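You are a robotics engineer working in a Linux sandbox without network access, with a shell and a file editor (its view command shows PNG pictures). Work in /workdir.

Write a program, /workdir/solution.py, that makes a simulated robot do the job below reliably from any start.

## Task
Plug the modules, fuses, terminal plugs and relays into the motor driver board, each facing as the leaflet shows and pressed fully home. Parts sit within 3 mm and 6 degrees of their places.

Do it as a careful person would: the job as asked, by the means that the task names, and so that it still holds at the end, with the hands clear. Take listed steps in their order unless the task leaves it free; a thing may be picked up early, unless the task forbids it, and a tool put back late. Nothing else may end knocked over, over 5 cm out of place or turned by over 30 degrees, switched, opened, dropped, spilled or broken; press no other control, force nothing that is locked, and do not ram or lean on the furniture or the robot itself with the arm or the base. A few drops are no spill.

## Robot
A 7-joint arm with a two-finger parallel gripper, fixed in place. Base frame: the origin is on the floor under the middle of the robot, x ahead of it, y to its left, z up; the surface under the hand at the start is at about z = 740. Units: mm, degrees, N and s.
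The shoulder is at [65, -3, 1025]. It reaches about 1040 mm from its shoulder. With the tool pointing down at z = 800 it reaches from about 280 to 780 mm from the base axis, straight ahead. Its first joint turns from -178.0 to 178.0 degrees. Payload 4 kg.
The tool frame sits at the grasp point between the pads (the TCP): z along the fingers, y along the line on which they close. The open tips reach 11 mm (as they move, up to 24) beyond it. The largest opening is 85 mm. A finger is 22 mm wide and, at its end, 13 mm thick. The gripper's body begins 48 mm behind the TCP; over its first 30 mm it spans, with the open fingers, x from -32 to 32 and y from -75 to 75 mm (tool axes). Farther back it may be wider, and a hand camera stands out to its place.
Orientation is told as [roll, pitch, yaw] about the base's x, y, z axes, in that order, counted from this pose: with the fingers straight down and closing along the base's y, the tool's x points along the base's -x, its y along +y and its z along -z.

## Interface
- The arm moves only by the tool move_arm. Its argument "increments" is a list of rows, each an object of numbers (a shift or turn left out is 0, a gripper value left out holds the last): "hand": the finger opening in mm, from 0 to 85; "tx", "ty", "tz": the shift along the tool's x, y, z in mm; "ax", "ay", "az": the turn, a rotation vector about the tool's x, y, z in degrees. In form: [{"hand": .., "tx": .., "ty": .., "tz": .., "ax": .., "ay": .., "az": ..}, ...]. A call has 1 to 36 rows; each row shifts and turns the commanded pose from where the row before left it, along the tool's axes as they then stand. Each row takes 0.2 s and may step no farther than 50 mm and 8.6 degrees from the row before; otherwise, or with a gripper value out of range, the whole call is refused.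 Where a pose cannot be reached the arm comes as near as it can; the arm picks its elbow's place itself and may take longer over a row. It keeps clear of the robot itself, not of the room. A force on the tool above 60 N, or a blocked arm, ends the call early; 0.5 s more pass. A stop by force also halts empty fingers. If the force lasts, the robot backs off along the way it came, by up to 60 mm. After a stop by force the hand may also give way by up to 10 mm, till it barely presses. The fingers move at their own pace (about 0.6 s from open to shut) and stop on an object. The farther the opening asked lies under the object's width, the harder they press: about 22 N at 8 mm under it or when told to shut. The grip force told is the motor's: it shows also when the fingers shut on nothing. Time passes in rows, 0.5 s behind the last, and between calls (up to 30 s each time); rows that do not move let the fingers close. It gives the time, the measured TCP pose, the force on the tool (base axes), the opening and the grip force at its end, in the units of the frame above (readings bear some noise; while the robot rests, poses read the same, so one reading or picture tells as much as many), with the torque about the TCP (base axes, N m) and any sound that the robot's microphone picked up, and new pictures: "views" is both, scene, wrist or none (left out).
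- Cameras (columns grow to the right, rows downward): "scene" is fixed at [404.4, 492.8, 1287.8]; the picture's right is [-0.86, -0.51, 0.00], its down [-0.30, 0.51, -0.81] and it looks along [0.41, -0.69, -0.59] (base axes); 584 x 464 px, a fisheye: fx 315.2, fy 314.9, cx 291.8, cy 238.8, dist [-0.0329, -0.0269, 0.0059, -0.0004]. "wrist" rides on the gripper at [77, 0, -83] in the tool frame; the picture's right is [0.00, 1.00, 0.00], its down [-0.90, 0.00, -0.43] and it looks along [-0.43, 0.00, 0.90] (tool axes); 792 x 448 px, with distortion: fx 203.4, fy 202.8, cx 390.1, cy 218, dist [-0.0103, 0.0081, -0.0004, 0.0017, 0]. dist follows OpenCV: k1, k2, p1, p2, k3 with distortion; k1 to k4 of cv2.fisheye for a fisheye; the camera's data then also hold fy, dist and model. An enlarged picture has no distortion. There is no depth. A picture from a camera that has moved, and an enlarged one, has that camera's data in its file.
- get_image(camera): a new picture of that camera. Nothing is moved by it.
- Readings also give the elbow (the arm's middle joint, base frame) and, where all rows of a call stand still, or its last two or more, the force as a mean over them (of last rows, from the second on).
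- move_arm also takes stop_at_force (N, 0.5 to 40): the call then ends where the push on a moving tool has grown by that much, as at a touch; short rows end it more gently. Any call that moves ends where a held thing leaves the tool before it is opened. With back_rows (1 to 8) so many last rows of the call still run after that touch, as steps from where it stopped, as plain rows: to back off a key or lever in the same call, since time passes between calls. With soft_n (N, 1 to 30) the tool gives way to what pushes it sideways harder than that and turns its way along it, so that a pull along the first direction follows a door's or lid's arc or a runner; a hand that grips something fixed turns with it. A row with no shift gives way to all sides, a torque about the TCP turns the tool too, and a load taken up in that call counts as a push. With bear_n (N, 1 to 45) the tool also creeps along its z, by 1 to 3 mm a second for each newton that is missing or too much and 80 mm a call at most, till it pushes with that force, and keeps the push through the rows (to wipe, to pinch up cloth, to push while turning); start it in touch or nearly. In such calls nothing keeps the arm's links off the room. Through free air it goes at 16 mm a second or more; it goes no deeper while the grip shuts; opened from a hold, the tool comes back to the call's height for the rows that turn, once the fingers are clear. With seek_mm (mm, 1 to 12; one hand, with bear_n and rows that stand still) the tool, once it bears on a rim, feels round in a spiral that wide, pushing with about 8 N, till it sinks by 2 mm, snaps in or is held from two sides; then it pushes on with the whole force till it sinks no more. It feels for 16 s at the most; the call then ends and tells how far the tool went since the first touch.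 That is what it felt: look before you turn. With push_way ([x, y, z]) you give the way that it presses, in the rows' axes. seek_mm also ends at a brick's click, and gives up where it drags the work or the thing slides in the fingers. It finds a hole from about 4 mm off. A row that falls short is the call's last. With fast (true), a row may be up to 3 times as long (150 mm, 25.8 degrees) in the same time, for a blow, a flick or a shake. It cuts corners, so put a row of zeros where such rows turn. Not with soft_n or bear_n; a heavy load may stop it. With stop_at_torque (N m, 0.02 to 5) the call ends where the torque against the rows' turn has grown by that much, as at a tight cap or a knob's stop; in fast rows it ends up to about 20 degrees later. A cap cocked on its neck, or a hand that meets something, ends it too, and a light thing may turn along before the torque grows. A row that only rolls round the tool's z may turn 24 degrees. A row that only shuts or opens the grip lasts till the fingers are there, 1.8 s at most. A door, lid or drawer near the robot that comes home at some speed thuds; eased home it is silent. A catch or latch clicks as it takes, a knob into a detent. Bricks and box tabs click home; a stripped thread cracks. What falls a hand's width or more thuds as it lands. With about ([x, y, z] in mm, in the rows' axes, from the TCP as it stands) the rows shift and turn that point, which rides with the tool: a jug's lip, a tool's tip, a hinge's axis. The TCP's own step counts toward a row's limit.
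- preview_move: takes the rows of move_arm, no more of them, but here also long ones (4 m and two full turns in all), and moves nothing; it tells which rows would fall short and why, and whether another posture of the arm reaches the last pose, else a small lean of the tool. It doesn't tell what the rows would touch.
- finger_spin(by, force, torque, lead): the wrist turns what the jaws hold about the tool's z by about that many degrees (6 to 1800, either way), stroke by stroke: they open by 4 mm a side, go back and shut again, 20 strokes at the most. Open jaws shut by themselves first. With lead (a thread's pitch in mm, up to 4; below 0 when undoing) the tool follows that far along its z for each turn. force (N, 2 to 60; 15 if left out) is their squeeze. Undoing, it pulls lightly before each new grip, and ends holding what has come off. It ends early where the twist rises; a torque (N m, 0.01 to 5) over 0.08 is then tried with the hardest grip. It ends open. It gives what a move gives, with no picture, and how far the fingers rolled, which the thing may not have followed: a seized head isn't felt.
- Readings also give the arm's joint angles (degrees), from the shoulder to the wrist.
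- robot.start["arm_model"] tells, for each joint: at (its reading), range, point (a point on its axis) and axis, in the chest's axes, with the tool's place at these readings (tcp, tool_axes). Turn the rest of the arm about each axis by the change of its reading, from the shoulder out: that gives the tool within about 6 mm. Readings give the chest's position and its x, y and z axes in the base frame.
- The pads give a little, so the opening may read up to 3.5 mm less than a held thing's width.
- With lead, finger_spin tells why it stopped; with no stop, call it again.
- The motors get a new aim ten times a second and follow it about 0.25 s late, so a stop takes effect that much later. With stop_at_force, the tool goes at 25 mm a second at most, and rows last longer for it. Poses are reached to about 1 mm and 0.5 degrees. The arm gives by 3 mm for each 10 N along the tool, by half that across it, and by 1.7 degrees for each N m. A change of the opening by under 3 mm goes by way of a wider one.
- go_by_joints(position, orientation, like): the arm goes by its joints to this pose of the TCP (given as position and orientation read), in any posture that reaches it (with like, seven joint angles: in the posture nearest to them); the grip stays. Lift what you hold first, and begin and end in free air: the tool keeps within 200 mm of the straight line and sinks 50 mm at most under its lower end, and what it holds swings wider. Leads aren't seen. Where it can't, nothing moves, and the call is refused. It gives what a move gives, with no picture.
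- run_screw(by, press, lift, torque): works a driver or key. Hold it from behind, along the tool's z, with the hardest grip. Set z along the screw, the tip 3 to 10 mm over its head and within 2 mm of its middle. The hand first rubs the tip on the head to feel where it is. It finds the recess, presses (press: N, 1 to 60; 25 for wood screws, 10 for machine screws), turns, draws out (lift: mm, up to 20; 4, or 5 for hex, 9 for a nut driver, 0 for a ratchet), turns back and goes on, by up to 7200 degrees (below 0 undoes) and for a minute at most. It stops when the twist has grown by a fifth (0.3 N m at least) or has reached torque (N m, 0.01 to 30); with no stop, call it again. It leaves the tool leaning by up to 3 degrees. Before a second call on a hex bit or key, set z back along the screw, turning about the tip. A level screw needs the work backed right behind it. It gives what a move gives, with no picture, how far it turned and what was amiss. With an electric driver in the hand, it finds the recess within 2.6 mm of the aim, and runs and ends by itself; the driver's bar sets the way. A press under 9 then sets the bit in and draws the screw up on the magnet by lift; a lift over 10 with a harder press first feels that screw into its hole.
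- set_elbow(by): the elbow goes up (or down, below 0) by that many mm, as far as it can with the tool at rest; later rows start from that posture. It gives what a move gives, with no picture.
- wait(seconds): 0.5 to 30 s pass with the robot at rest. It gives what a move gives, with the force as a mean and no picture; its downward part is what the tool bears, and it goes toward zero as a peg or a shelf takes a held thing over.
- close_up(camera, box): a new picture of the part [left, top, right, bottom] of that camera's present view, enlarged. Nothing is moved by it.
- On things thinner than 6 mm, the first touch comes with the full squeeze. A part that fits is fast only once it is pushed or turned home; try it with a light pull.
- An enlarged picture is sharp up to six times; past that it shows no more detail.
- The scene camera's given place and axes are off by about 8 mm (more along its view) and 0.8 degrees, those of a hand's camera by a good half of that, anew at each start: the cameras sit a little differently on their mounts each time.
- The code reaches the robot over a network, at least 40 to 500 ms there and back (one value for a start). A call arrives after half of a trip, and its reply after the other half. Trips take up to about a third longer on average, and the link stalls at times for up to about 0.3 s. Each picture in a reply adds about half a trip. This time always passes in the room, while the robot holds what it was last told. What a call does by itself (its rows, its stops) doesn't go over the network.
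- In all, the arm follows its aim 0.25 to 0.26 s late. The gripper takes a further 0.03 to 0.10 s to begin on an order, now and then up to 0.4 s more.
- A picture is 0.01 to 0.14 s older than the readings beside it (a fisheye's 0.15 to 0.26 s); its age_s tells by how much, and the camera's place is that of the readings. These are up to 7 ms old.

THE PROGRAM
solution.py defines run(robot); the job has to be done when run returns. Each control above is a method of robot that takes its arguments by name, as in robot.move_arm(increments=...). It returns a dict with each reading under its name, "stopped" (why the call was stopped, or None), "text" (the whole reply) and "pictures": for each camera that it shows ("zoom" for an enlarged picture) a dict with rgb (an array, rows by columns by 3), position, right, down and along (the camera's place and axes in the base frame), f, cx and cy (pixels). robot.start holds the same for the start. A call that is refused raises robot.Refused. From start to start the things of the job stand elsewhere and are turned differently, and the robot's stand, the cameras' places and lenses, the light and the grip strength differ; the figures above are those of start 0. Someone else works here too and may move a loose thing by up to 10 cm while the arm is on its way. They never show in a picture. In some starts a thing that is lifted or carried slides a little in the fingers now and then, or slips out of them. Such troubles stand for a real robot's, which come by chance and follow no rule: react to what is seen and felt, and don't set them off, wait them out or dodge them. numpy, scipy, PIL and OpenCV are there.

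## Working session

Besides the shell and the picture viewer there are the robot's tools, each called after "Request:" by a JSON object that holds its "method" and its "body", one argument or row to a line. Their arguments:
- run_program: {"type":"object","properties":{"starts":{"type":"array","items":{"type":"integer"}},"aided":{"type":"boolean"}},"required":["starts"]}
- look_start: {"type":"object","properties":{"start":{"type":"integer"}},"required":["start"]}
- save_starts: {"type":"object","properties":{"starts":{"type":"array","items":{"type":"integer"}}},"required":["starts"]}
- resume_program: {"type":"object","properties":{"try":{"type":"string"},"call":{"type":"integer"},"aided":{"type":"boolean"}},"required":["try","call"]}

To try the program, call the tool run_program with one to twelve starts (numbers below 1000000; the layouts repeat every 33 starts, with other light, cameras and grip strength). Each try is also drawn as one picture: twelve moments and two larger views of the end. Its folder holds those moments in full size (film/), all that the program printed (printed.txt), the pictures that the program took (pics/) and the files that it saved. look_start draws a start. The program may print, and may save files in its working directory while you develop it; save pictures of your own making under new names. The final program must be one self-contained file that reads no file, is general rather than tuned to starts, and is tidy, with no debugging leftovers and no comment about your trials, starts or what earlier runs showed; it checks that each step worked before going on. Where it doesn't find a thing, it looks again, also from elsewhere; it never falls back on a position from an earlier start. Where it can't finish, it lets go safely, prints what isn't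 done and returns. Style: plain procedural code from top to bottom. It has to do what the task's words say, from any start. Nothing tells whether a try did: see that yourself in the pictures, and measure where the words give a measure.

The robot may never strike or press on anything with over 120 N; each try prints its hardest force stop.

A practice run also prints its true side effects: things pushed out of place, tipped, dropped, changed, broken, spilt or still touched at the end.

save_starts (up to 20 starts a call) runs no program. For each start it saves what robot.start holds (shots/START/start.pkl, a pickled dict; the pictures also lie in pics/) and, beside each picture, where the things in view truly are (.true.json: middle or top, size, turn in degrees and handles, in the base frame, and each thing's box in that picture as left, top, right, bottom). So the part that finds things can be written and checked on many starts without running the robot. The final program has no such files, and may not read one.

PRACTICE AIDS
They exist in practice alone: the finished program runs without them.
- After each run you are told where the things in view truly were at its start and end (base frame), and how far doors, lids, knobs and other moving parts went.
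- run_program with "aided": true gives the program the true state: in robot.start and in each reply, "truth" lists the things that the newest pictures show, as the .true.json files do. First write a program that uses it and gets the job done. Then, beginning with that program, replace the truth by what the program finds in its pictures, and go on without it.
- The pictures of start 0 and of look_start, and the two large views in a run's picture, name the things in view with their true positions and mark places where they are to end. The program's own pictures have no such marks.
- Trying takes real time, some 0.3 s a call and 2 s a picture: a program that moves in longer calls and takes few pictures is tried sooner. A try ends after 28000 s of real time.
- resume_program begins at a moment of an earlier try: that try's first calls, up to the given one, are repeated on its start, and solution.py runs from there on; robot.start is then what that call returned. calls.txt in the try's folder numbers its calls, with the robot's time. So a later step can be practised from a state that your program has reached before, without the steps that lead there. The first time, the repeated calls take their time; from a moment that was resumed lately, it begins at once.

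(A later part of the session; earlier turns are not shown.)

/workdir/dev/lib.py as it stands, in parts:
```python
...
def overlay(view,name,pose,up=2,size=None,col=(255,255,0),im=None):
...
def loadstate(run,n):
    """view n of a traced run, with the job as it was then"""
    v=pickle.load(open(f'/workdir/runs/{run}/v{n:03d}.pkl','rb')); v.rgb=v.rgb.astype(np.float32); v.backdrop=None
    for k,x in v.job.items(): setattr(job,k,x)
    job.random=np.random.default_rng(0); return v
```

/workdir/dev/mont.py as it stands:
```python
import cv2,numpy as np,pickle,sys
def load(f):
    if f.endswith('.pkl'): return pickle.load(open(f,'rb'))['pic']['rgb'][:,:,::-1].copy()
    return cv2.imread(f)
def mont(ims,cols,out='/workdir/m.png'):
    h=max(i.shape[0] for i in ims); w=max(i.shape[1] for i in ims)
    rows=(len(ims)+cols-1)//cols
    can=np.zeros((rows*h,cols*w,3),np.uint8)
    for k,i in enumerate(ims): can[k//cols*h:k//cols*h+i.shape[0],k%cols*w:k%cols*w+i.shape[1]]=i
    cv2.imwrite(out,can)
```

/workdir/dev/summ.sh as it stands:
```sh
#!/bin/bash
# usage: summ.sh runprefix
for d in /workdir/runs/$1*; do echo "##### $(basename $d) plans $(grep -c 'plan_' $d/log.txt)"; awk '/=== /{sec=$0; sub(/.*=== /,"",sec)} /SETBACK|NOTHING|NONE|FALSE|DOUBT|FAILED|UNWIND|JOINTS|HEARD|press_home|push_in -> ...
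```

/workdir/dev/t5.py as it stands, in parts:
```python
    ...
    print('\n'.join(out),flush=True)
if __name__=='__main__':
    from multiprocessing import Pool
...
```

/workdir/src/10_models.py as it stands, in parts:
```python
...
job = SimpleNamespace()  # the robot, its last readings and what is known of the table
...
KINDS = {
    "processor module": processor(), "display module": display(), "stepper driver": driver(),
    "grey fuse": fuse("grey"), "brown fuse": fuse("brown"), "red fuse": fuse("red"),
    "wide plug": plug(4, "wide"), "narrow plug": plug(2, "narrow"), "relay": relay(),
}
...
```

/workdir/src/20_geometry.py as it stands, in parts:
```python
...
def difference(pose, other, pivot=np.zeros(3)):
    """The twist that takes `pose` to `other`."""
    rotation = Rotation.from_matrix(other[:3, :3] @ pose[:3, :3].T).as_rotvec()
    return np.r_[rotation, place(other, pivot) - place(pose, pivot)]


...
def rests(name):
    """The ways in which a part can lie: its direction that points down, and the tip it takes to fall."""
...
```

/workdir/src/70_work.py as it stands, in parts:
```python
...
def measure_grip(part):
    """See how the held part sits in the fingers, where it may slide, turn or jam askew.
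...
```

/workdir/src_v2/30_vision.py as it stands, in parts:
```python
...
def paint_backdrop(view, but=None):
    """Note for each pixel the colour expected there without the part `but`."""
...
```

```bash
cd /workdir; dev/summ.sh 019 | cut -c1-175 | head -190
```

```text
##### 019_start10 plans 37
[DISPLAY] 748.0 survey (1,)
[DISPLAY]1275.6 fit_part -> FAILED
[DRIVER 2]1345.1 note -> HEARD None STOPPED stopped in row 7: the held thing left the tool; the commanded pose is now the measured one F [0.4, -0.7, -0.9] open 0.0
[DRIVER 2]1345.1 travel SETBACK it slipped out of the fingers short 0
[DRIVER 2]1345.1 search_for ('stepper driver', array([469.81, 384.73, 826.28]))
[RELAY 3]2021.4 travel -> JOINTS [-60. 62. -61. 108. 18. 30. 75.] model [-24. 42. 0. 110. -61. 50. 143.] previews refused 0
[RELAY 3]2021.4 unwind UNWIND [-60.0, 62.1, -61.0, 108.5, 17.6, 29.7, 74.6]
[DISPLAY]2296.4 note -> HEARD None STOPPED stopped in row 13: the held thing left the tool; the commanded pose is now the measured on F [0.9, -0.4, 0.2] open 8.3
[DISPLAY]2296.4 travel SETBACK it slipped out of the fingers short 0
[DISPLAY]2296.4 search_for ('display module', array([619.57, 113.76, 811.2 ]))
[DISPLAY]2397.5 END cpu 740 pics 261 todo []
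##### 019_start16 plans 63
[] 41.2 travel -> JOINTS [-74. 72. -66. 83. 23. 61. 89.] model [-44. 52. 0. 85. -41. 69. 138.] previews refused 0
[DRIVER 1] 448.0 travel -> JOINTS [ 9. 62. -62. 77. 55. 73. 46.] model [37. 46. 0. 78. 0. 56. 82.] previews refused 0
[DRIVER 2] 486.4 travel SETBACK there is no free way for the arm short 0
   (x2)
[FUSE 2 A] 708.8 plan_grip -> #12 NONE grey fuse [825. 220.3 740.9] tilt 89 yaw 123
[FUSE 2 A] 708.8 plan_pinch -> #13 grey fuse [825. 220.3 740.9] tilt 89 yaw 123 cost 13.9 ASIDE w21 o25 lean 36/81
[FUSE 2 A] 730.8 pick SETBACK the fingers didn't close on it as planned 
[FUSE 2 A] 756.7 plan_grip -> #14 NONE grey fuse [826.6 224.1 741.3] tilt 89 yaw 137
[FUSE 2 A] 756.7 plan_pinch -> #15 grey fuse [826.6 224.1 741.3] tilt 89 yaw 137 cost 8.5 ASIDE w20 o24 lean 35/87
[FUSE 2 A] 756.7 travel SETBACK there is no free way for the arm short 0
[FUSE 2 A] 781.5 plan_grip -> #16 NONE grey fuse [826.3 224.2 742.1] tilt 87 yaw -44
[FUSE 2 A] 781.5 plan_pinch -> #17 grey fuse [826.3 224.2 742.1] tilt 87 yaw -44 cost 5.9 ASIDE w20 o24 lean 35/83
[FUSE 2 A] 805.9 pick SETBACK the fingers didn't close on it as planned 
[FUSE 2 A] 808.0 travel SETBACK there is no free way for the arm short 0
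   (x3)
[FUSE 2 A] 815.9 plan_grip -> #18 NONE grey fuse [827.8 224.6 742.1] tilt 87 yaw 137
[FUSE 2 A] 815.9 plan_pinch -> #19 grey fuse [827.8 224.6 742.1] tilt 87 yaw 137 cost 12.0 ASIDE w19 o23 lean 34/86
[FUSE 2 A] 815.9 travel SETBACK there is no free way for the arm short 0
[FUSE 2 A] 835.6 plan_grip -> #20 NONE grey fuse [827.9 225. 741.1] tilt 89 yaw 137
[FUSE 2 A] 835.6 plan_pinch -> #21 grey fuse [827.9 225. 741.1] tilt 89 yaw 137 cost 13.3 ASIDE w20 o24 lean 35/87
[FUSE 2 A] 835.6 travel SETBACK there is no free way for the arm short 0
[FUSE 2 A] 856.8 plan_grip -> #22 NONE grey fuse [827.7 224.9 742.1] tilt 87 yaw 137
[FUSE 2 A] 856.8 plan_pinch -> #23 grey fuse [827.7 224.9 742.1] tilt 87 yaw 137 cost 12.5 ASIDE w19 o23 lean 34/85
[FUSE 2 A] 856.8 travel SETBACK there is no free way for the arm short 0
[FUSE 2 A] 878.7 plan_grip -> #24 NONE grey fuse [827.9 224.8 742.1] tilt 87 yaw 137
[FUSE 2 A] 878.7 plan_pinch -> #25 NONE grey fuse [827.9 224.8 742.1] tilt 87 yaw 137
[FUSE 2 A] 878.7 fit_part -> FAILED
[FUSE 5 A] 930.4 push_in -> False snap False off [-3.5 0.4 -5.3] | 5.6:2 5.4:6 4.5:12 4.0:14 -5.3:2
[FUSE 10 A]1001.3 travel -> JOINTS [ 96. 84. 64. 68. -12. 90. -114.] model [ 70. 69. 0. 67. 37. 99. -153.] previews refused 0
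[RELAY 3]1366.0 travel -> JOINTS [ 73. 63. 61. 95. -12. 51. -91.] model [ 39. 48. 0. 94. 45. 63. -140.] previews refused 0
[FUSE 2 A]1377.0 plan_grip -> #36 NONE grey fuse [827.9 224.8 742.1] tilt 87 yaw 137
[FUSE 2 A]1377.0 plan_pinch -> #37 grey fuse [827.9 224.8 742.1] tilt 87 yaw 137 cost 8.4 ASIDE w13 o17 lean 60/81
[FUSE 2 A]1419.5 pick SETBACK the fingers didn't close on it as planned 
[FUSE 2 A]1445.0 plan_grip -> #38 NONE grey fuse [829.5 218.3 741.3] tilt 87 yaw 103
[FUSE 2 A]1445.0 plan_pinch -> #39 grey fuse [829.5 218.3 741.3] tilt 87 yaw 103 cost 7.5 ASIDE w19 o23 lean 37/66
[FUSE 2 A]1445.0 travel SETBACK there is no free way for the arm short 0
[FUSE 2 A]1474.6 plan_grip -> #40 NONE grey fuse [829.4 218.1 742.1] tilt 87 yaw 103
[FUSE 2 A]1474.6 plan_pinch -> #41 grey fuse [829.4 218.1 742.1] tilt 87 yaw 103 cost 3.6 ASIDE w19 o23 lean 43/66
[FUSE 2 A]1506.5 pick SETBACK the fingers didn't close on it as planned 
[FUSE 2 A]1533.9 plan_grip -> #42 NONE grey fuse [835.1 214. 742.1] tilt 87 yaw 106
[FUSE 2 A]1533.9 plan_pinch -> #43 grey fuse [835.1 214. 742.1] tilt 87 yaw 106 cost 3.8 ASIDE w17 o21 lean 53/64
[FUSE 2 A]1533.9 travel SETBACK there is no free way for the arm short 0
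[FUSE 2 A]1562.6 plan_grip -> #44 NONE grey fuse [835.6 214.2 742.2] tilt 87 yaw 106
[FUSE 2 A]1562.6 plan_pinch -> #45 grey fuse [835.6 214.2 742.2] tilt 87 yaw 106 cost 5.9 ASIDE w18 o22 lean 44/67
[FUSE 2 A]1562.6 travel SETBACK there is no free way for the arm short 0
[FUSE 2 A]1585.5 plan_grip -> #46 NONE grey fuse [835.9 214.4 741.3] tilt 89 yaw 106
[FUSE 2 A]1585.5 plan_pinch -> #47 grey fuse [835.9 214.4 741.3] tilt 89 yaw 106 cost 7.5 ASIDE w18 o22 lean 47/68
[FUSE 2 A]1612.5 pick SETBACK the fingers didn't close on it as planned 
[FUSE 2 A]1626.2 plan_grip -> #48 NONE grey fuse [841.5 209.6 742.1] tilt 87 yaw 114
[FUSE 2 A]1626.2 plan_pinch -> #49 grey fuse [841.5 209.6 742.1] tilt 87 yaw 114 cost 4.4 ASIDE w16 o20 lean 57/68
[FUSE 2 A]1626.2 travel SETBACK there is no free way for the arm short 0
[FUSE 2 A]1649.7 plan_grip -> #50 NONE grey fuse [841.9 209.6 741.3] tilt 89 yaw -66
[FUSE 2 A]1649.7 plan_pinch -> #51 grey fuse [841.9 209.6 741.3] tilt 89 yaw -66 cost 12.4 ASIDE w22 o26 lean 58/70
[FUSE 2 A]1649.7 travel SETBACK there is no free way for the arm short 0
[FUSE 2 A]1668.5 survey (1,)
[FUSE 2 A]1706.3 plan_grip -> #52 NONE grey fuse [841.6 209.6 742.1] tilt 87 yaw 114
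[FUSE 2 A]1706.3 plan_pinch -> #53 grey fuse [841.6 209.6 742.1] tilt 87 yaw 114 cost 7.8 ASIDE w22 o26 lean 50/71
[FUSE 2 A]1706.3 travel SETBACK there is no free way for the arm short 0
[FUSE 2 A]1727.9 plan_grip -> #54 NONE grey fuse [841.7 209.7 741.1] tilt 89 yaw -67
[FUSE 2 A]1727.9 plan_pinch -> #55 grey fuse [841.7 209.7 741.1] tilt 89 yaw -67 cost 10.3 ASIDE w22 o26 lean 61/69
[FUSE 2 A]1727.9 travel SETBACK there is no free way for the arm short 0
[FUSE 2 A]1747.3 plan_grip -> #56 NONE grey fuse [841.4 209.6 742.1] tilt 87 yaw -66
[FUSE 2 A]1747.3 plan_pinch -> #57 grey fuse [841.4 209.6 742.1] tilt 87 yaw -66 cost 13.9 ASIDE w22 o26 lean 49/73
[FUSE 2 A]1747.3 travel SETBACK there is no free way for the arm short 0
[FUSE 2 A]1773.2 plan_grip -> #58 NONE grey fuse [841.7 209.7 740.9] tilt 89 yaw -66
[FUSE 2 A]1773.2 plan_pinch -> #59 grey fuse [841.7 209.7 740.9] tilt 89 yaw -66 cost 12.9 ASIDE w22 o26 lean 57/68
[FUSE 2 A]1773.2 travel SETBACK there is no free way for the arm short 0
[FUSE 2 A]1796.9 plan_grip -> #60 NONE grey fuse [841.8 209.8 741. ] tilt 89 yaw -66
[FUSE 2 A]1796.9 plan_pinch -> #61 NONE grey fuse [841.8 209.8 741. ] tilt 89 yaw -66
[FUSE 2 A]1796.9 fit_part -> FAILED
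[FUSE 2 A]1817.6 travel -> JOINTS [ 28. 45. 61. 96. -58. 73. -59.] model [ -7. 33. 0. 95. -21. 50. -89.] previews refused 0
[FUSE 2 A]1820.6 travel -> JOINTS [ 77. 73. 76. 94. -31. 57. -75.] model [ 39. 49. 0. 93. 45. 64. -139.] previews refused 0
[FUSE 2 A]1820.6 unwind UNWIND [76.8, 72.9, 75.7, 94.5, -31.3, 56.9, -74.9]
[FUSE 2 A]1839.0 plan_grip -> #62 NONE grey fuse [841.8 209.8 741. ] tilt 89 yaw -66
[FUSE 2 A]1839.0 plan_pinch -> #63 NONE grey fuse [841.8 209.8 741. ] tilt 89 yaw -66
[FUSE 2 A]1839.0 fit_part -> FAILED
[FUSE 2 A]1903.7 END cpu 667 pics 200 todo ['FUSE 2 A']
##### 019_start5 plans 17
[DRIVER 1] 343.2 travel -> JOINTS [-72. 72. -60. 88. 10. 56. 103.] model [-42. 54. 0. 90. -48. 71. 149.] previews refused 0
[MOTOR 1] 726.0 travel -> JOINTS [-11. 53. -60. 95. 51. 64. 26.] model [22. 36. 0. 97. 0. 47. 67.] previews refused 0
[MOTOR 2] 772.9 travel -> JOINTS [-19. 52. -62. 99. 52. 63. 30.] model [ 17. 35. 0. 100. 0. 45. 73.] previews refused 0
[MOTOR 3] 816.3 travel -> JOINTS [-28. 53. -64. 99. 49. 63. 39.] model [ 8. 35. 0. 100. -5. 47. 85.] previews refused 0
[RELAY 3]1001.8 travel -> JOINTS [-30. 64. -66. 78. 45. 66. 56.] model [ -0. 46. 0. 79. -18. 57. 100.] previews refused 0
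[RELAY 3]1044.8 travel -> JOINTS [-73. 78. -80. 98. 43. 53. 63.] model [-35. 46. 0. 100. -50. 58. 141.] previews refused 0
[RELAY 3]1044.8 unwind UNWIND [-72.9, 78.4, -79.6, 98.4, 42.8, 52.6, 62.8]
[RELAY 3]1078.8 END cpu 283 pics 119 todo []
##### 019_start9 plans 19
[] 41.3 travel -> JOINTS [-67. 69. -68. 103. 29. 40. 70.] model [-30. 44. 0. 105. -54. 54. 141.] previews refused 0
[] 41.3 unwind UNWIND [-67.1, 68.6, -68.2, 103.3, 28.6, 40.1, 69.8]
[PROCESSOR] 287.3 travel -> JOINTS [115. 79. 70. 110. -24. 19. -68.] model [ 98. 61. 35. 108. 64. 34. -147.] previews refused 0
[PROCESSOR] 300.1 unwind UNWIND [115.3, 79.4, 69.3, 110.8, -24.2, 17.9, -68.2]
[PROCESSOR] 316.2 note -> HEARD thud STOPPED stopped in row 12: the held thing left the tool; the commanded pose is now the measured on F [-0.1, -0.2, -0.9] open 34.9
[PROCESSOR] 316.2 travel SETBACK it slipped out of the fingers short 0
[PROCESSOR] 316.2 search_for ('processor module', array([406.44, 383.86, 879.06]))
[FUSE 2 A] 594.1 push_in -> False snap False off [ 2.1 -0.5 1.3] | 7.2:4 3.3:1 1.3:2
[FUSE 5 A] 620.0 travel -> JOINTS [-24. 71. -62. 53. 53. 82. 95.] model [ -5. 58. 0. 54. -4. 70. 121.] previews refused 0
[FUSE 5 A] 705.8 push_in -> False snap False off [ 0.4 -0. 4.9] | 5.6:2 5.2:6 5.2:8 5.1:13 4.9:18
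[FUSE 5 A] 720.8 push_in -> False snap False off [1.5 0.3 0.4] | 4.4:-0 3.4:1 0.4:1
[FUSE 10 A] 751.2 travel -> JOINTS [ 34. 68. -62. 61. 53. 80. 125.] model [ 56. 55. 0. 62. -2. 67. 154.] previews refused 0
[MOTOR 2] 937.4 travel -> JOINTS [ 2. 66. -60. 82. 25. 65. 93.] model [ 31. 50. 0. 83. -30. 67. 136.] previews refused 0
[RELAY 3]1190.9 push_in -> False snap False off [ 0.2 -0.5 5. ] | 6.6:2 5.8:5 5.7:8 5.4:11 5.0:16
[RELAY 3]1232.0 travel -> JOINTS [-65. 65. -63. 103. 19. 38. 78.] model [-30. 44. 0. 105. -54. 55. 141.] previews refused 0
[RELAY 3]1257.7 END cpu 331 pics 135 todo []
```

```bash
cd /workdir; cut -c1-170 runs/019_start10/log.txt | grep -v "edge_to\|shift_seen\|search_pose" | awk '/=== DISPLAY/{c++} c==1' | head -56; echo ...;  cut -c1-170 runs/019_start10/log.txt | grep -v "edge_to\|shift_seen\|search_pose" | awk '/=== DISPLAY/{c++} c==2' | head -40; python3 -c "
import sys; sys.path.insert(0,'dev')
from lib import *
for n in ('display module','processor module'): print([(d.round(2),round(t,1)) for d,t in rests(n)])"
```

```text
 273.8  fit_part === DISPLAY
 273.8   plan_grip -> #2 display module [678.  -64.4 748.6] tilt 180 yaw 90 cost 14.3 ASIDE w50 o59 lean 52/128
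 294.4    measure_grip -> display module v49 agree 0.81 match 2.8 lead -46 r[-0. -1. -0.] t[-0.1  0.3  0.1] open 49.9 
 307.3    measure_grip -> display module v50 agree 0.91 match 2.2 lead 9 r[ 0.  0. -0.] t[1.  0.3 0.9] open 49.9 
 321.7   put_aside -> display module [ 452.1 -266.1  749.3] tilt 90 yaw -40
 341.2   inspect -> FOUND display module [ 451.3 -266.5  749.1] tilt 90 yaw 140 lead 256
 341.2   plan_grip -> #3 display module [ 451.3 -266.5  749.1] tilt 90 yaw 140 cost 8.2 ASIDE w50 o59 lean 53/38
 374.2    measure_grip -> display module v55 agree 0.89 match 2.4 lead 37 r[ 1. 15.  1.] t[2.  0.1 1. ] open 50.1 SLID
 382.1    measure_grip -> display module v56 agree 0.82 match 2.5 lead 1 r[-0. -0.  0.] t[ 0.4 -0.   0.1] open 50.1 
 396.5   put_aside -> display module [ 452.4 -266.8  750.2] tilt 90 yaw 120
 404.1   inspect -> FOUND display module [ 456.1 -263.9  749.3] tilt 90 yaw 120 lead 307
 404.1   plan_grip -> #4 display module [ 456.1 -263.9  749.3] tilt 90 yaw 120 cost 7.9 ASIDE w50 o59 lean 52/37
 433.4    measure_grip -> display module v60 agree 0.82 match 2.4 lead -0 r[ 0. 19.  0.] t[3.7 0.1 1.1] open 49.9 SLID
 440.5    measure_grip -> display module v61 agree 0.87 match 2.4 lead -22 r[0. 0. 0.] t[ 0.1  0.1 -0. ] open 49.9 
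 453.4   put_aside -> display module [ 453.1 -264.4  750.6] tilt 90 yaw 120
 461.3   inspect -> FOUND display module [ 458.2 -260.8  749.2] tilt 90 yaw 120 lead 305
 461.3   plan_grip -> #5 display module [ 458.2 -260.8  749.2] tilt 90 yaw 120 cost 7.9 ASIDE w50 o59 lean 53/37
 490.5    measure_grip -> display module v65 agree 0.85 match 2.4 lead -16 r[ 0. 19.  0.] t[3.3 0.1 1.7] open 50.1 SLID
 499.1    measure_grip -> display module v66 agree 0.91 match 2.5 lead 22 r[ 1. -4.  0.] t[-0.4  0.1 -0.7] open 50.1 SLID
 513.1   put_aside -> display module [ 452.1 -265.6  750.7] tilt 90 yaw 120
 520.7   inspect -> FOUND display module [ 456.3 -263.   749.3] tilt 90 yaw 120 lead 325
 520.7   plan_grip -> #6 display module [ 456.3 -263.   749.3] tilt 90 yaw 120 cost 7.9 ASIDE w50 o59 lean 52/37
 548.7    measure_grip -> display module v70 agree 0.85 match 2.4 lead -22 r[ 1. 19.  1.] t[3.6 0.1 1.2] open 50.2 SLID
 555.0    measure_grip -> display module v71 agree 0.82 match 2.5 lead -24 r[ 0.  0. -0.] t[0.5 0.  0.1] open 50.2 
 568.5   put_aside -> display module [ 452.6 -266.3  750.4] tilt 90 yaw 120
 576.1   inspect -> FOUND display module [ 457.8 -262.6  749.2] tilt 90 yaw 120 lead 321
 576.1   plan_grip -> #7 display module [ 457.8 -262.6  749.2] tilt 90 yaw 120 cost 7.9 ASIDE w50 o59 lean 53/38
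 604.7    measure_grip -> display module v75 agree 0.89 match 2.4 lead 24 r[-0. 15. -0.] t[2.5 0.  1. ] open 49.8 SLID
 611.6    measure_grip -> display module v76 agree 0.84 match 2.4 lead -28 r[0. 0. 0.] t[ 0.   0.2 -0. ] open 49.8 
 626.0   put_aside -> display module [ 453.  -265.8  750.1] tilt 90 yaw 120
 633.7   inspect -> FOUND display module [ 457.1 -263.2  749.3] tilt 90 yaw 120 lead 324
 633.7   plan_grip -> #8 display module [ 457.1 -263.2  749.3] tilt 90 yaw 120 cost 7.9 ASIDE w50 o59 lean 53/38
 661.7    measure_grip -> display module v80 agree 0.89 match 2.4 lead 16 r[ 1. 15.  0.] t[2.6 0.1 0.7] open 50.0 SLID
 668.7    measure_grip -> display module v81 agree 0.89 match 2.5 lead 25 r[-0.  0.  0.] t[ 0.3 -0.  -0. ] open 50.0 
 683.6   put_aside -> display module [ 452.6 -266.2  750. ] tilt 90 yaw 120
 691.2   inspect -> FOUND display module [ 456.8 -263.3  749.3] tilt 90 yaw 120 lead 295
 691.2   plan_grip -> #9 display module [ 456.8 -263.3  749.3] tilt 90 yaw 120 cost 7.9 ASIDE w50 o59 lean 53/37
 719.4    measure_grip -> display module v85 agree 0.86 match 2.4 lead -0 r[ 0. 19.  0.] t[2.9 0.  1.1] open 50.1 SLID
 726.4    measure_grip -> display module v86 agree 0.82 match 2.4 lead 75 r[ 0.  0. -0.] t[ 0.2  0.1 -0. ] open 50.1 
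 740.3   put_aside -> display module [ 452.7 -266.9  750.5] tilt 90 yaw 120
 748.0   inspect -> FOUND display module [ 458.3 -262.9  749.3] tilt 90 yaw 120 lead 265
 748.0   survey (1,)
 784.7    inspect -> FOUND relay [380.2 281.6 760.8] tilt 0 yaw 102 lead 529
 794.0    inspect -> FOUND red fuse [377.7 230.9 742. ] tilt 87 yaw 168 lead 307
 800.9    inspect -> FOUND stepper driver [451.7 407.6 751. ] tilt 0 yaw 95 lead 265
 810.3    inspect -> FOUND stepper driver [479.2 476.9 754.9] tilt 0 yaw 45 lead 272
 818.3    inspect -> FOUND wide plug [432.  567.  749.9] tilt 0 yaw -19 lead 234
 830.0    inspect -> FOUND relay [694.6 549.  760.8] tilt 0 yaw 27 lead 1010
 842.1    inspect -> FOUND grey fuse [697.5 277.1 742. ] tilt 87 yaw 166 lead 219
 856.5    inspect -> FOUND narrow plug [691.7 203.  749.9] tilt 0 yaw -88 lead 201
 867.6    inspect -> FOUND relay [697.8  31.7 760.7] tilt 0 yaw -74 lead 849
 878.5    inspect -> FOUND stepper driver [784.4 -44.7 750.9] tilt 0 yaw 177 lead 240
 887.3    inspect -> FOUND wide plug [ 600.5 -233.8  749.9] tilt 0 yaw 137 lead 318
 898.9    inspect -> FOUND wide plug [ 553.1 -236.8  749.6] tilt 1 yaw -1 lead 241
 910.3    inspect -> FOUND display module [ 458.2 -263.2  749.1] tilt 90 yaw 120 lead 321
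 926.8    inspect -> FOUND brown fuse [ 484.3 -135.4  746. ] tilt 87 yaw -100 lead 353
...
2031.6  fit_part === DISPLAY
2031.6   plan_grip -> #32 display module [ 457.  -264.2  749.3] tilt 90 yaw 120 cost 7.9 ASIDE w50 o59 lean 53/38
2065.6    measure_grip -> display module v228 agree 0.89 match 2.5 lead 27 r[ 0. 15.  0.] t[2.7 0.  0.8] open 49.9 SLID
2071.4    measure_grip -> display module v229 agree 0.85 match 2.5 lead -5 r[0. 0. 0.] t[-0.1  0.2 -0.3] open 49.9 
2085.4   put_aside -> display module [ 453.6 -266.6  750.6] tilt 90 yaw 120
2093.0   inspect -> FOUND display module [ 457.4 -264.1  749.3] tilt 90 yaw 120 lead 299
2093.0   plan_grip -> #33 display module [ 457.4 -264.1  749.3] tilt 90 yaw 120 cost 7.9 ASIDE w50 o59 lean 53/38
2122.6    measure_grip -> display module v233 agree 0.86 match 2.4 lead -4 r[ 0. 19.  0.] t[3.5 0.1 1.3] open 50.0 SLID
2129.6    measure_grip -> display module v234 agree 0.82 match 2.4 lead 548 r[ 0. -0. -0.] t[ 0.   0.  -0.3] open 50.0 
2144.0   put_aside -> display module [ 452.2 -265.6  751.2] tilt 90 yaw 120
2151.7   inspect -> FOUND display module [ 457.5 -262.4  749.2] tilt 90 yaw 120 lead 332
2151.7   plan_grip -> #34 display module [ 457.5 -262.4  749.2] tilt 90 yaw 120 cost 7.9 ASIDE w50 o59 lean 53/38
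2179.5    measure_grip -> display module v238 agree 0.86 match 2.5 lead -2 r[ 0. 19.  0.] t[3.1 0.1 1.7] open 50.0 SLID
2187.0    measure_grip -> display module v239 agree 0.84 match 2.5 lead 108 r[-0.  0. -0.] t[ 0.4 -0.   0.1] open 50.0 
2199.7   put_aside -> display module [ 452.7 -265.9  750.6] tilt 90 yaw 120
2207.3   inspect -> FOUND display module [ 458.3 -262.2  749.3] tilt 90 yaw 120 lead 313
2207.3   plan_grip -> #35 display module [ 458.3 -262.2  749.3] tilt 90 yaw 120 cost 7.9 ASIDE w50 o59 lean 53/37
2236.6    measure_grip -> display module v243 agree 0.82 match 1.1 lead 394 r[-0.  0.  0.] t[ 0.2 -0.  -0.2] open 50.3 
2247.4    measure_grip -> display module v244 agree 0.81 match 1.4 lead 531 r[-0. -0.  0.] t[ 0.4  1.1 -0.2] open 50.3 
2262.5   put_aside -> display module [ 452.5 -266.8  748.5] tilt 0 yaw -160
2267.3   inspect -> FOUND display module [ 453.2 -267.2  748.6] tilt 0 yaw -160 lead 698
2267.3   plan_grip -> #36 display module [ 453.2 -267.2  748.6] tilt 0 yaw -160 cost 1.8  w19 o28 lean 0/0
2289.3    measure_grip -> display module v248 agree 0.87 match 2.0 lead 706 r[ 0.  0. -0.] t[-0.1  0.1  0.1] open 18.8 
2296.4     note -> HEARD None STOPPED stopped in row 13: the held thing left the tool; the commanded pose is now the measured on F [0.9, -0.4, 0.2] open 8.3
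2296.4    travel SETBACK it slipped out of the fingers short 0
2296.4   get_free 
2296.4   search_for ('display module', array([619.57, 113.76, 811.2 ]))
2304.9     inspect -> FOUND display module [595.6 -39.5 752.6] tilt 0 yaw -113 lead 632
2304.9    follow_up -> missing {}
2304.9   plan_grip -> #37 display module [595.6 -39.5 752.6] tilt 0 yaw -113 cost 2.1  w19 o28 lean 0/0
2330.4    measure_grip -> display module v253 agree 0.75 match 1.7 lead 688 r[-0. -0. -0.] t[-0.1 -0.1 -0. ] open 19.2 
2337.7    measure_grip -> display module v254 agree 0.81 match 1.6 lead 642 r[-0. -0.  0.] t[ 0.7 -0.3  0.6] open 19.2 
2350.4    push_in -> True snap True off [0.1 0.6 1.4] | 5.8:1 5.1:5 3.7:7 1.4:6
2355.4   looks_home -> ok display module v[255] agree 0.83 match 1.7 lead 778 d [ 0.1 -0.3  0.7] ang 0.1
2355.4  review 
2376.8   looks_home -> ok processor module v[260, 258, 261] agree 0.97 match 2.3 lead 698 d [ 0.1  0.1 -0.3] ang 1.5
2376.8   looks_home -> ok display module v[259, 258, 260] agree 0.97 match 1.9 lead 774 d [ 0.5 -0.3  0.3] ang 1.2
2376.8   looks_home -> ok stepper driver v[257, 259, 256] agree 0.82 match 1.9 lead 191 d [ 0.   0.2 -0.4] ang 0.6
2376.8   looks_home -> ok stepper driver v[257, 258, 259] agree 0.85 match 1.9 lead 153 d [-0.1  0.3 -0.1] ang 0.9
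2376.8   looks_home -> ok stepper driver v[261, 256, 258] agree 0.88 match 2.4 lead 121 d [ 0.1 -0.1 -0.6] ang 0.2
[(array([-1., -0., -0.]), np.float64(8.2)), (array([ 0., -1.,  0.]), np.float64(20.9)), (array([ 0.,  0., -1.]), np.float64(27.9)), (array([0., 0., 1.]), np.float64(62.7)), (array([-0.,  1., -0.]), np.float64(20.9)), (array([1., 0., 0.]), np.float64(8.2))]
[(array([-1., -0., -0.]), np.float64(5.0)), (array([-0.04,  0.  ,  1.  ]), np.float64(35.8)), (array([ 0., -1.,  0.]), np.float64(12.3)), (array([ 0.,  0., -1.]), np.float64(44.7)), (array([-0.,  1., -0.]), np.float64(12.3)), (array([1., 0., 0.]), np.float64(5.2))]
```

```bash
cd /workdir; cat > dev/q2.py <<'E'
from lib import *
ims=[]
for a in sys.argv[2:]:
    n=int(a); v=loadstate(sys.argv[1],n); p=job.held
    im=overlay(v,p.name,job.tool@p.first_grip,up=1)
    try:
        loadstate(sys.argv[1],n+1); q=job.held
        if q is not None: im=overlay(v,p.name,v.tool@q.first_grip,up=1,col=(0,0,255),im=im)
    except Exception as e: print(e)
    ims.append(im)
while len(ims)%2: ims.append(0*ims[0])
cv2.imwrite('/workdir/m.png',np.vstack([np.hstack(ims[i:i+2]) for i in range(0,len(ims),2)]))
E
python3 dev/q2.py 019_start10 60 61 243 244
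```

```text
(no output)
```

View /workdir/m.png

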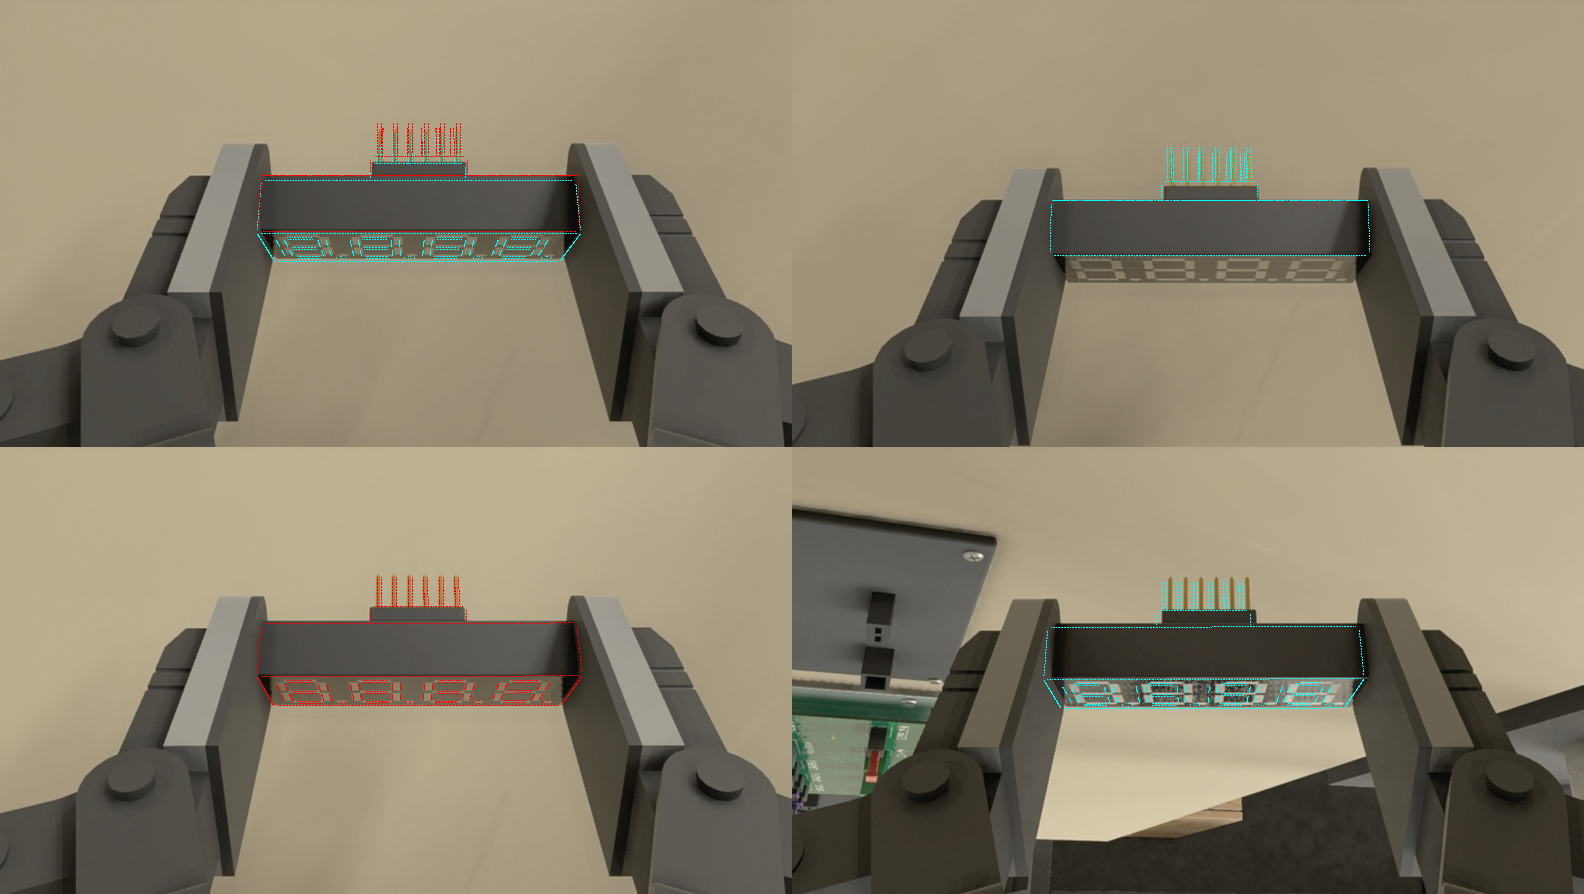

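```bash
cd /workdir; cut -c1-170 runs/019_start9/log.txt | grep -v "search_pose\|JOINTS" | awk '$1>540 && $1<750' ; cut -c1-170 runs/019_start16/log.txt | grep -v "search_pose\|JOINTS" | awk '$1>879 && $1<965'; cut -c1-170 runs/019_start9/log.txt | grep -v "search_pose\|JOINTS" | awk '$1>1150 && $1<1215' 
```

```text
 542.9    edge_to -> err [ 0.1 -0.5  0.3] Fz 0.9
 549.0    push_in -> True snap True off [0.5 0.2 0.1] | 5.9:2 5.0:4 3.8:7 2.9:10 0.1:10
 553.9   looks_home -> ok stepper driver v[70] agree 0.88 match 1.5 lead 254 d [ 0.3 -0.1 -0.5] ang 0.4
 553.9  fit_part === FUSE 2 A
 553.9   plan_grip -> #7 grey fuse [662.4 307.8 741.8] tilt 87 yaw 90 cost 11.0  w19 o28 lean 49/37
 562.9    shift_seen -> [-0.29  0.3  -0.  ] v71 agree 1.00
 571.5    edge_to -> err [0.4 0.  0.3] Fz -0.3
 575.7    measure_grip -> grey fuse v72 agree 0.72 match 0.0 lead 70 r[-0.  1.  0.] t[-0.4  0.2 -0.3] open 19.0 
 584.2    measure_grip -> grey fuse v73 agree 0.97 match 1.6 lead 70 r[-2. -7. -1.] t[-2.5 -0.2 -1.7] open 18.8 SLID
 590.4    edge_to -> err [ 0.5 -0.   0. ] Fz 0.1
 594.1    push_in -> False snap False off [ 2.1 -0.5  1.3] | 7.2:4 3.3:1 1.3:2
 596.7    measure_grip -> grey fuse v74 agree 0.96 match 2.2 lead 70 r[-1.  6. -1.] t[ 0.7 -0.1  0.2] open 18.8 SLID
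 601.7    edge_to -> err [ 0.5 -0.2 -0.1] Fz 1.2
 606.6    push_in -> True snap True off [-0.1 -0.2  2.5] | 7.4:2 6.1:6 4.9:8 2.5:7
 611.3   looks_home -> ok grey fuse v[75] agree 0.66 match 2.6 lead 70 d [-0.2 -0.5  0. ] ang 0.5
 611.3  fit_part === FUSE 5 A
 611.3   plan_grip -> #8 brown fuse [693.6 -35.2 741.8] tilt 87 yaw -155 cost 13.2 ASIDE w19 o28 lean 4/82
 620.0    shift_seen -> [ 0.1   0.05 -0.  ] v76 agree 0.80
 626.7    edge_to -> err [-0.1  0.2  0.1] Fz 0.2
 630.9    measure_grip -> brown fuse v77 agree 0.85 match 2.2 lead 70 r[-0.  0.  0.] t[-0.4 -0.4 -0.3] open 18.9 
 638.3    measure_grip -> brown fuse v78 agree 0.87 match 1.8 lead 70 r[-0.  5.  0.] t[-0.8  0.3 -1.4] open 18.9 SLID
 650.2   put_aside -> brown fuse [ 587.3 -316.6  742.9] tilt 87 yaw 60
 655.7   inspect -> FOUND brown fuse [ 587.4 -316.8  741.2] tilt 87 yaw 60 lead 365
 655.7   plan_grip -> #9 brown fuse [ 587.4 -316.8  741.2] tilt 87 yaw 60 cost 8.4  w19 o28 lean 64/22
 670.8    shift_seen -> [-0.24 -0.06  0.  ] v81 agree 0.99
 681.2    edge_to -> err [-0.7 -0.4  0. ] Fz 0.8
 685.4    measure_grip -> brown fuse v82 agree 0.90 match 1.6 lead 70 r[ 1.  3. -2.] t[-0.3  0.   0.4] open 19.1 SLID
 693.1    measure_grip -> brown fuse v83 agree 0.90 match -0.1 lead 70 r[-0. -7. -0.] t[ 1.1 -0.4  1.1] open 18.4 SLID
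 699.6    edge_to -> err [ 0.7 -0.1 -0.1] Fz -0.2
 705.8    push_in -> False snap False off [ 0.4 -0.   4.9] | 5.6:2 5.2:6 5.2:8 5.1:13 4.9:18
 708.8    measure_grip -> brown fuse v84 agree 0.88 match 0.2 lead 70 r[ -3. -26.  -2.] t[-0.1 -0.   0.4] open 18.4 SLID
 716.9    edge_to -> err [-0.1 -0.5  0.5] Fz 0.0
 720.8    push_in -> False snap False off [1.5 0.3 0.4] | 4.4:-0 3.4:1 0.4:1
 723.3    measure_grip -> brown fuse v85 agree 0.90 match 1.7 lead 70 r[ 1. 21. -0.] t[ 0.1  0.1 -1.4] open 18.4 SLID
 730.8    edge_to -> err [-0.4 -0.3 -0.6] Fz 0.3
 738.0    push_in -> True snap True off [0.3 0.  0.3] | 7.0:3 5.7:6 5.5:8 4.0:9 3.0:12 0.3:13
 742.7   looks_home -> ok brown fuse v[86] agree 0.90 match 2.3 lead 70 d [-0.1  0.   0. ] ang 0.6
 742.7  fit_part === FUSE 10 A
 742.7   plan_grip -> #10 red fuse [388.  505.1 741.8] tilt 87 yaw 119 cost 13.3 ASIDE w19 o28 lean 4/83
 899.1    shift_seen -> [ 0.66  0.14 -0.  ] v103 agree 0.75
 906.7    edge_to -> err [-0.2  0.1 -0.5] Fz 0.5
 910.8    measure_grip -> brown fuse v104 agree 0.95 match 2.2 lead 70 r[-0. 11. -3.] t[ 0.3 -0.1  1.5] open 19.2 SLID
 918.2    measure_grip -> brown fuse v105 agree 0.87 match 2.4 lead 70 r[0. 1. 0.] t[-0.8  0.2 -0.4] open 19.2 
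 924.1    edge_to -> err [ 0.3  0.7 -0.3] Fz -0.1
 930.4    push_in -> False snap False off [-3.5  0.4 -5.3] | 5.6:2 5.4:6 4.5:12 4.0:14 -5.3:2
 932.9    measure_grip -> brown fuse v106 agree 0.71 match 2.3 lead 70 r[  0. -17.   2.] t[-2.9  0.2 -1.8] open 18.8 SLID
 939.8    edge_to -> err [ 0.2 -0.1  0.2] Fz -0.3
 945.9    push_in -> True snap True off [ 0.5  0.2 -1. ] | 5.4:2 4.1:4 2.2:8 1.7:10 -1.0:8
 950.7   looks_home -> ok brown fuse v[107] agree 1.00 match 2.7 lead 70 d [-0.1  0.1  0. ] ang 0.2
 950.7  fit_part === FUSE 10 A
 950.7   plan_grip -> #27 red fuse [463.2  92.2 742.3] tilt 95 yaw 97 cost 16.4 ASIDE w19 o28 lean 18/112
 956.3    shift_seen -> [-0.24 -0.16  0.  ] v108 agree 0.92
 964.1    edge_to -> err [0.4 0.2 0. ] Fz -0.2
1157.3    shift_seen -> [0.09 0.35 0.  ] v125 agree 0.67
1162.8    edge_to -> err [ 0.1 -0.1  0.6] Fz -0.4
1167.0    measure_grip -> relay v126 agree 0.57 match 2.2 lead 708 r[-0.  0.  0.] t[0.  0.7 0.2] open 27.8 
1177.5    measure_grip -> relay v127 agree 0.51 match 1.5 lead 602 r[-0. -0. -0.] t[-0.  -0.3  0.3] open 27.8 
1184.8    edge_to -> err [0.3 0.6 0.3] Fz -0.3
1190.9    push_in -> False snap False off [ 0.2 -0.5  5. ] | 6.6:2 5.8:5 5.7:8 5.4:11 5.0:16
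1193.9    measure_grip -> relay v128 agree 0.44 match 1.5 lead 614 r[-0. -0. -0.] t[-0.  -0.7  0.2] open 27.8 
1201.6    edge_to -> err [-0.3 -0.3 -0.5] Fz 0.0
1208.9    push_in -> True snap True off [-0.  -0.7  0. ] | 6.6:3 6.1:5 5.9:8 5.6:13 3.7:14 0.0:13
1213.8   looks_home -> ok relay v[129] agree 0.76 match 2.7 lead 1071 d [0.2 0.4 0.5] ang 0.3
1213.8  review 
```

```bash
cd /workdir; cat > dev/q3.py <<'E'
from lib import *
# in-hand views: expected (cyan) and what the current measure_grip gives (red)
def remeasure(run,n):
    global view_of
    v=loadstate(run,n); p=job.held; paint_backdrop(v,p); g=p.first_grip; view_of=lambda part:v
    f=measure_grip(p); return v,p,g,f
if __name__=='__main__':
  ims=[]
  for a in sys.argv[1:]:
    run,n=a.split(':'); v,p,g,f=remeasure(run,int(n))
    raw=overlay(v,p.name,f.pose,up=2,size=(390,300),col=(0,0,255))
    im=overlay(v,p.name,job.tool@g,up=2); im=overlay(v,p.name,f.pose,up=2,size=(390,300),col=(0,0,255),im=im)
    d=difference(g,p.grip,KINDS[p.name].middle)
    cv2.putText(im,'%s a%.2f r%s'%(a[4:],f.agreement,np.degrees(d[:3]).round()),(2,14),0,.5,(255,255,255),1); ims.append(im)
  while len(ims)%4: ims.append(0*ims[0])
  cv2.imwrite('/workdir/m.png',np.vstack([np.hstack(ims[i:i+4]) for i in range(0,len(ims),4)]))
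E
python3 dev/q3.py 019_start9:{72,73,74,82,83,84,85} 019_start16:{104,105,106} 016_start0:{82,83}
```

```text
Traceback (most recent call last):
  File "/workdir/dev/q3.py", line 10, in <module>
    run,n=a.split(':'); v,p,g,f=remeasure(run,int(n))
                                ~~~~~~~~~^^^^^^^^^^^^
  File "/workdir/dev/q3.py", line 6, in remeasure
    f=measure_grip(p); return v,p,g,f
  File "/workdir/src/70_work.py", line 66, in measure_grip
    name, middle, view = part.name, KINDS[part.name].middle, view_of(part)
                                                             ~~~~~~~^^^^^^
  File "/workdir/src/70_work.py", line 17, in view_of
    view = look(middle_of(part), 70)
  File "/workdir/src/30_vision.py", line 39, in look
    reply = job.robot.close_up(camera="wrist", box=frame)
            ^^^^^^^^^
AttributeError: 'types.SimpleNamespace' object has no attribute 'robot'
```

View /workdir/m.png

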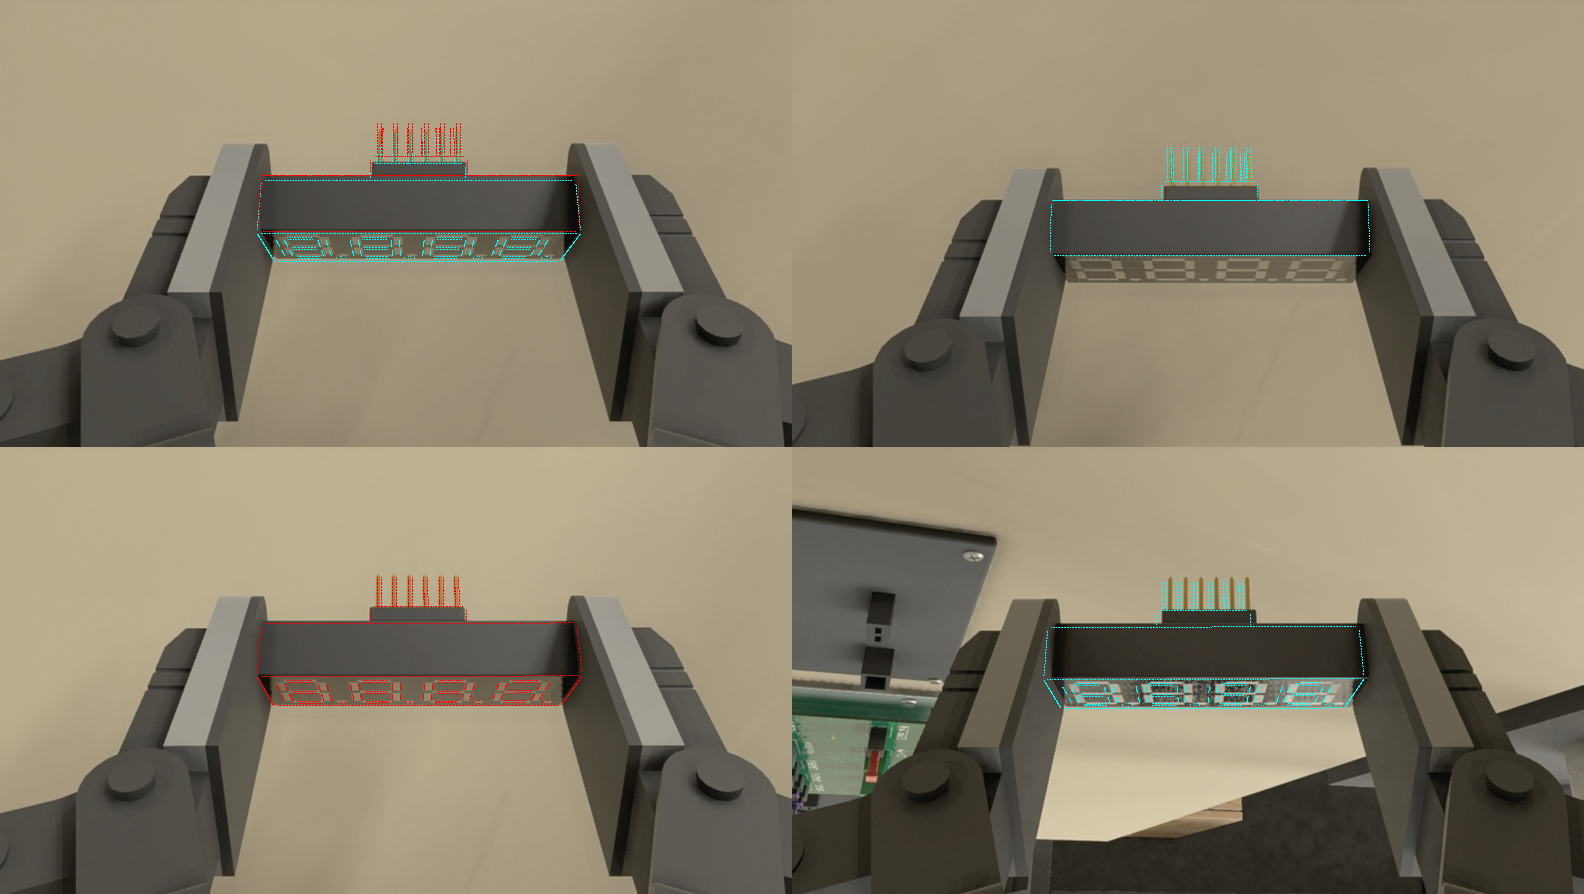

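```bash
cd /workdir; sed -i 's/^    global view_of$/    import lib/; s/view_of=lambda part:v/lib.view_of=lambda part:v/' dev/q3.py; rm m.png; python3 dev/q3.py 019_start9:{72,73,74,82,83,84,85} 019_start16:{104,105,106} 016_start0:{82,83} && echo ok
```

```text
ok
```

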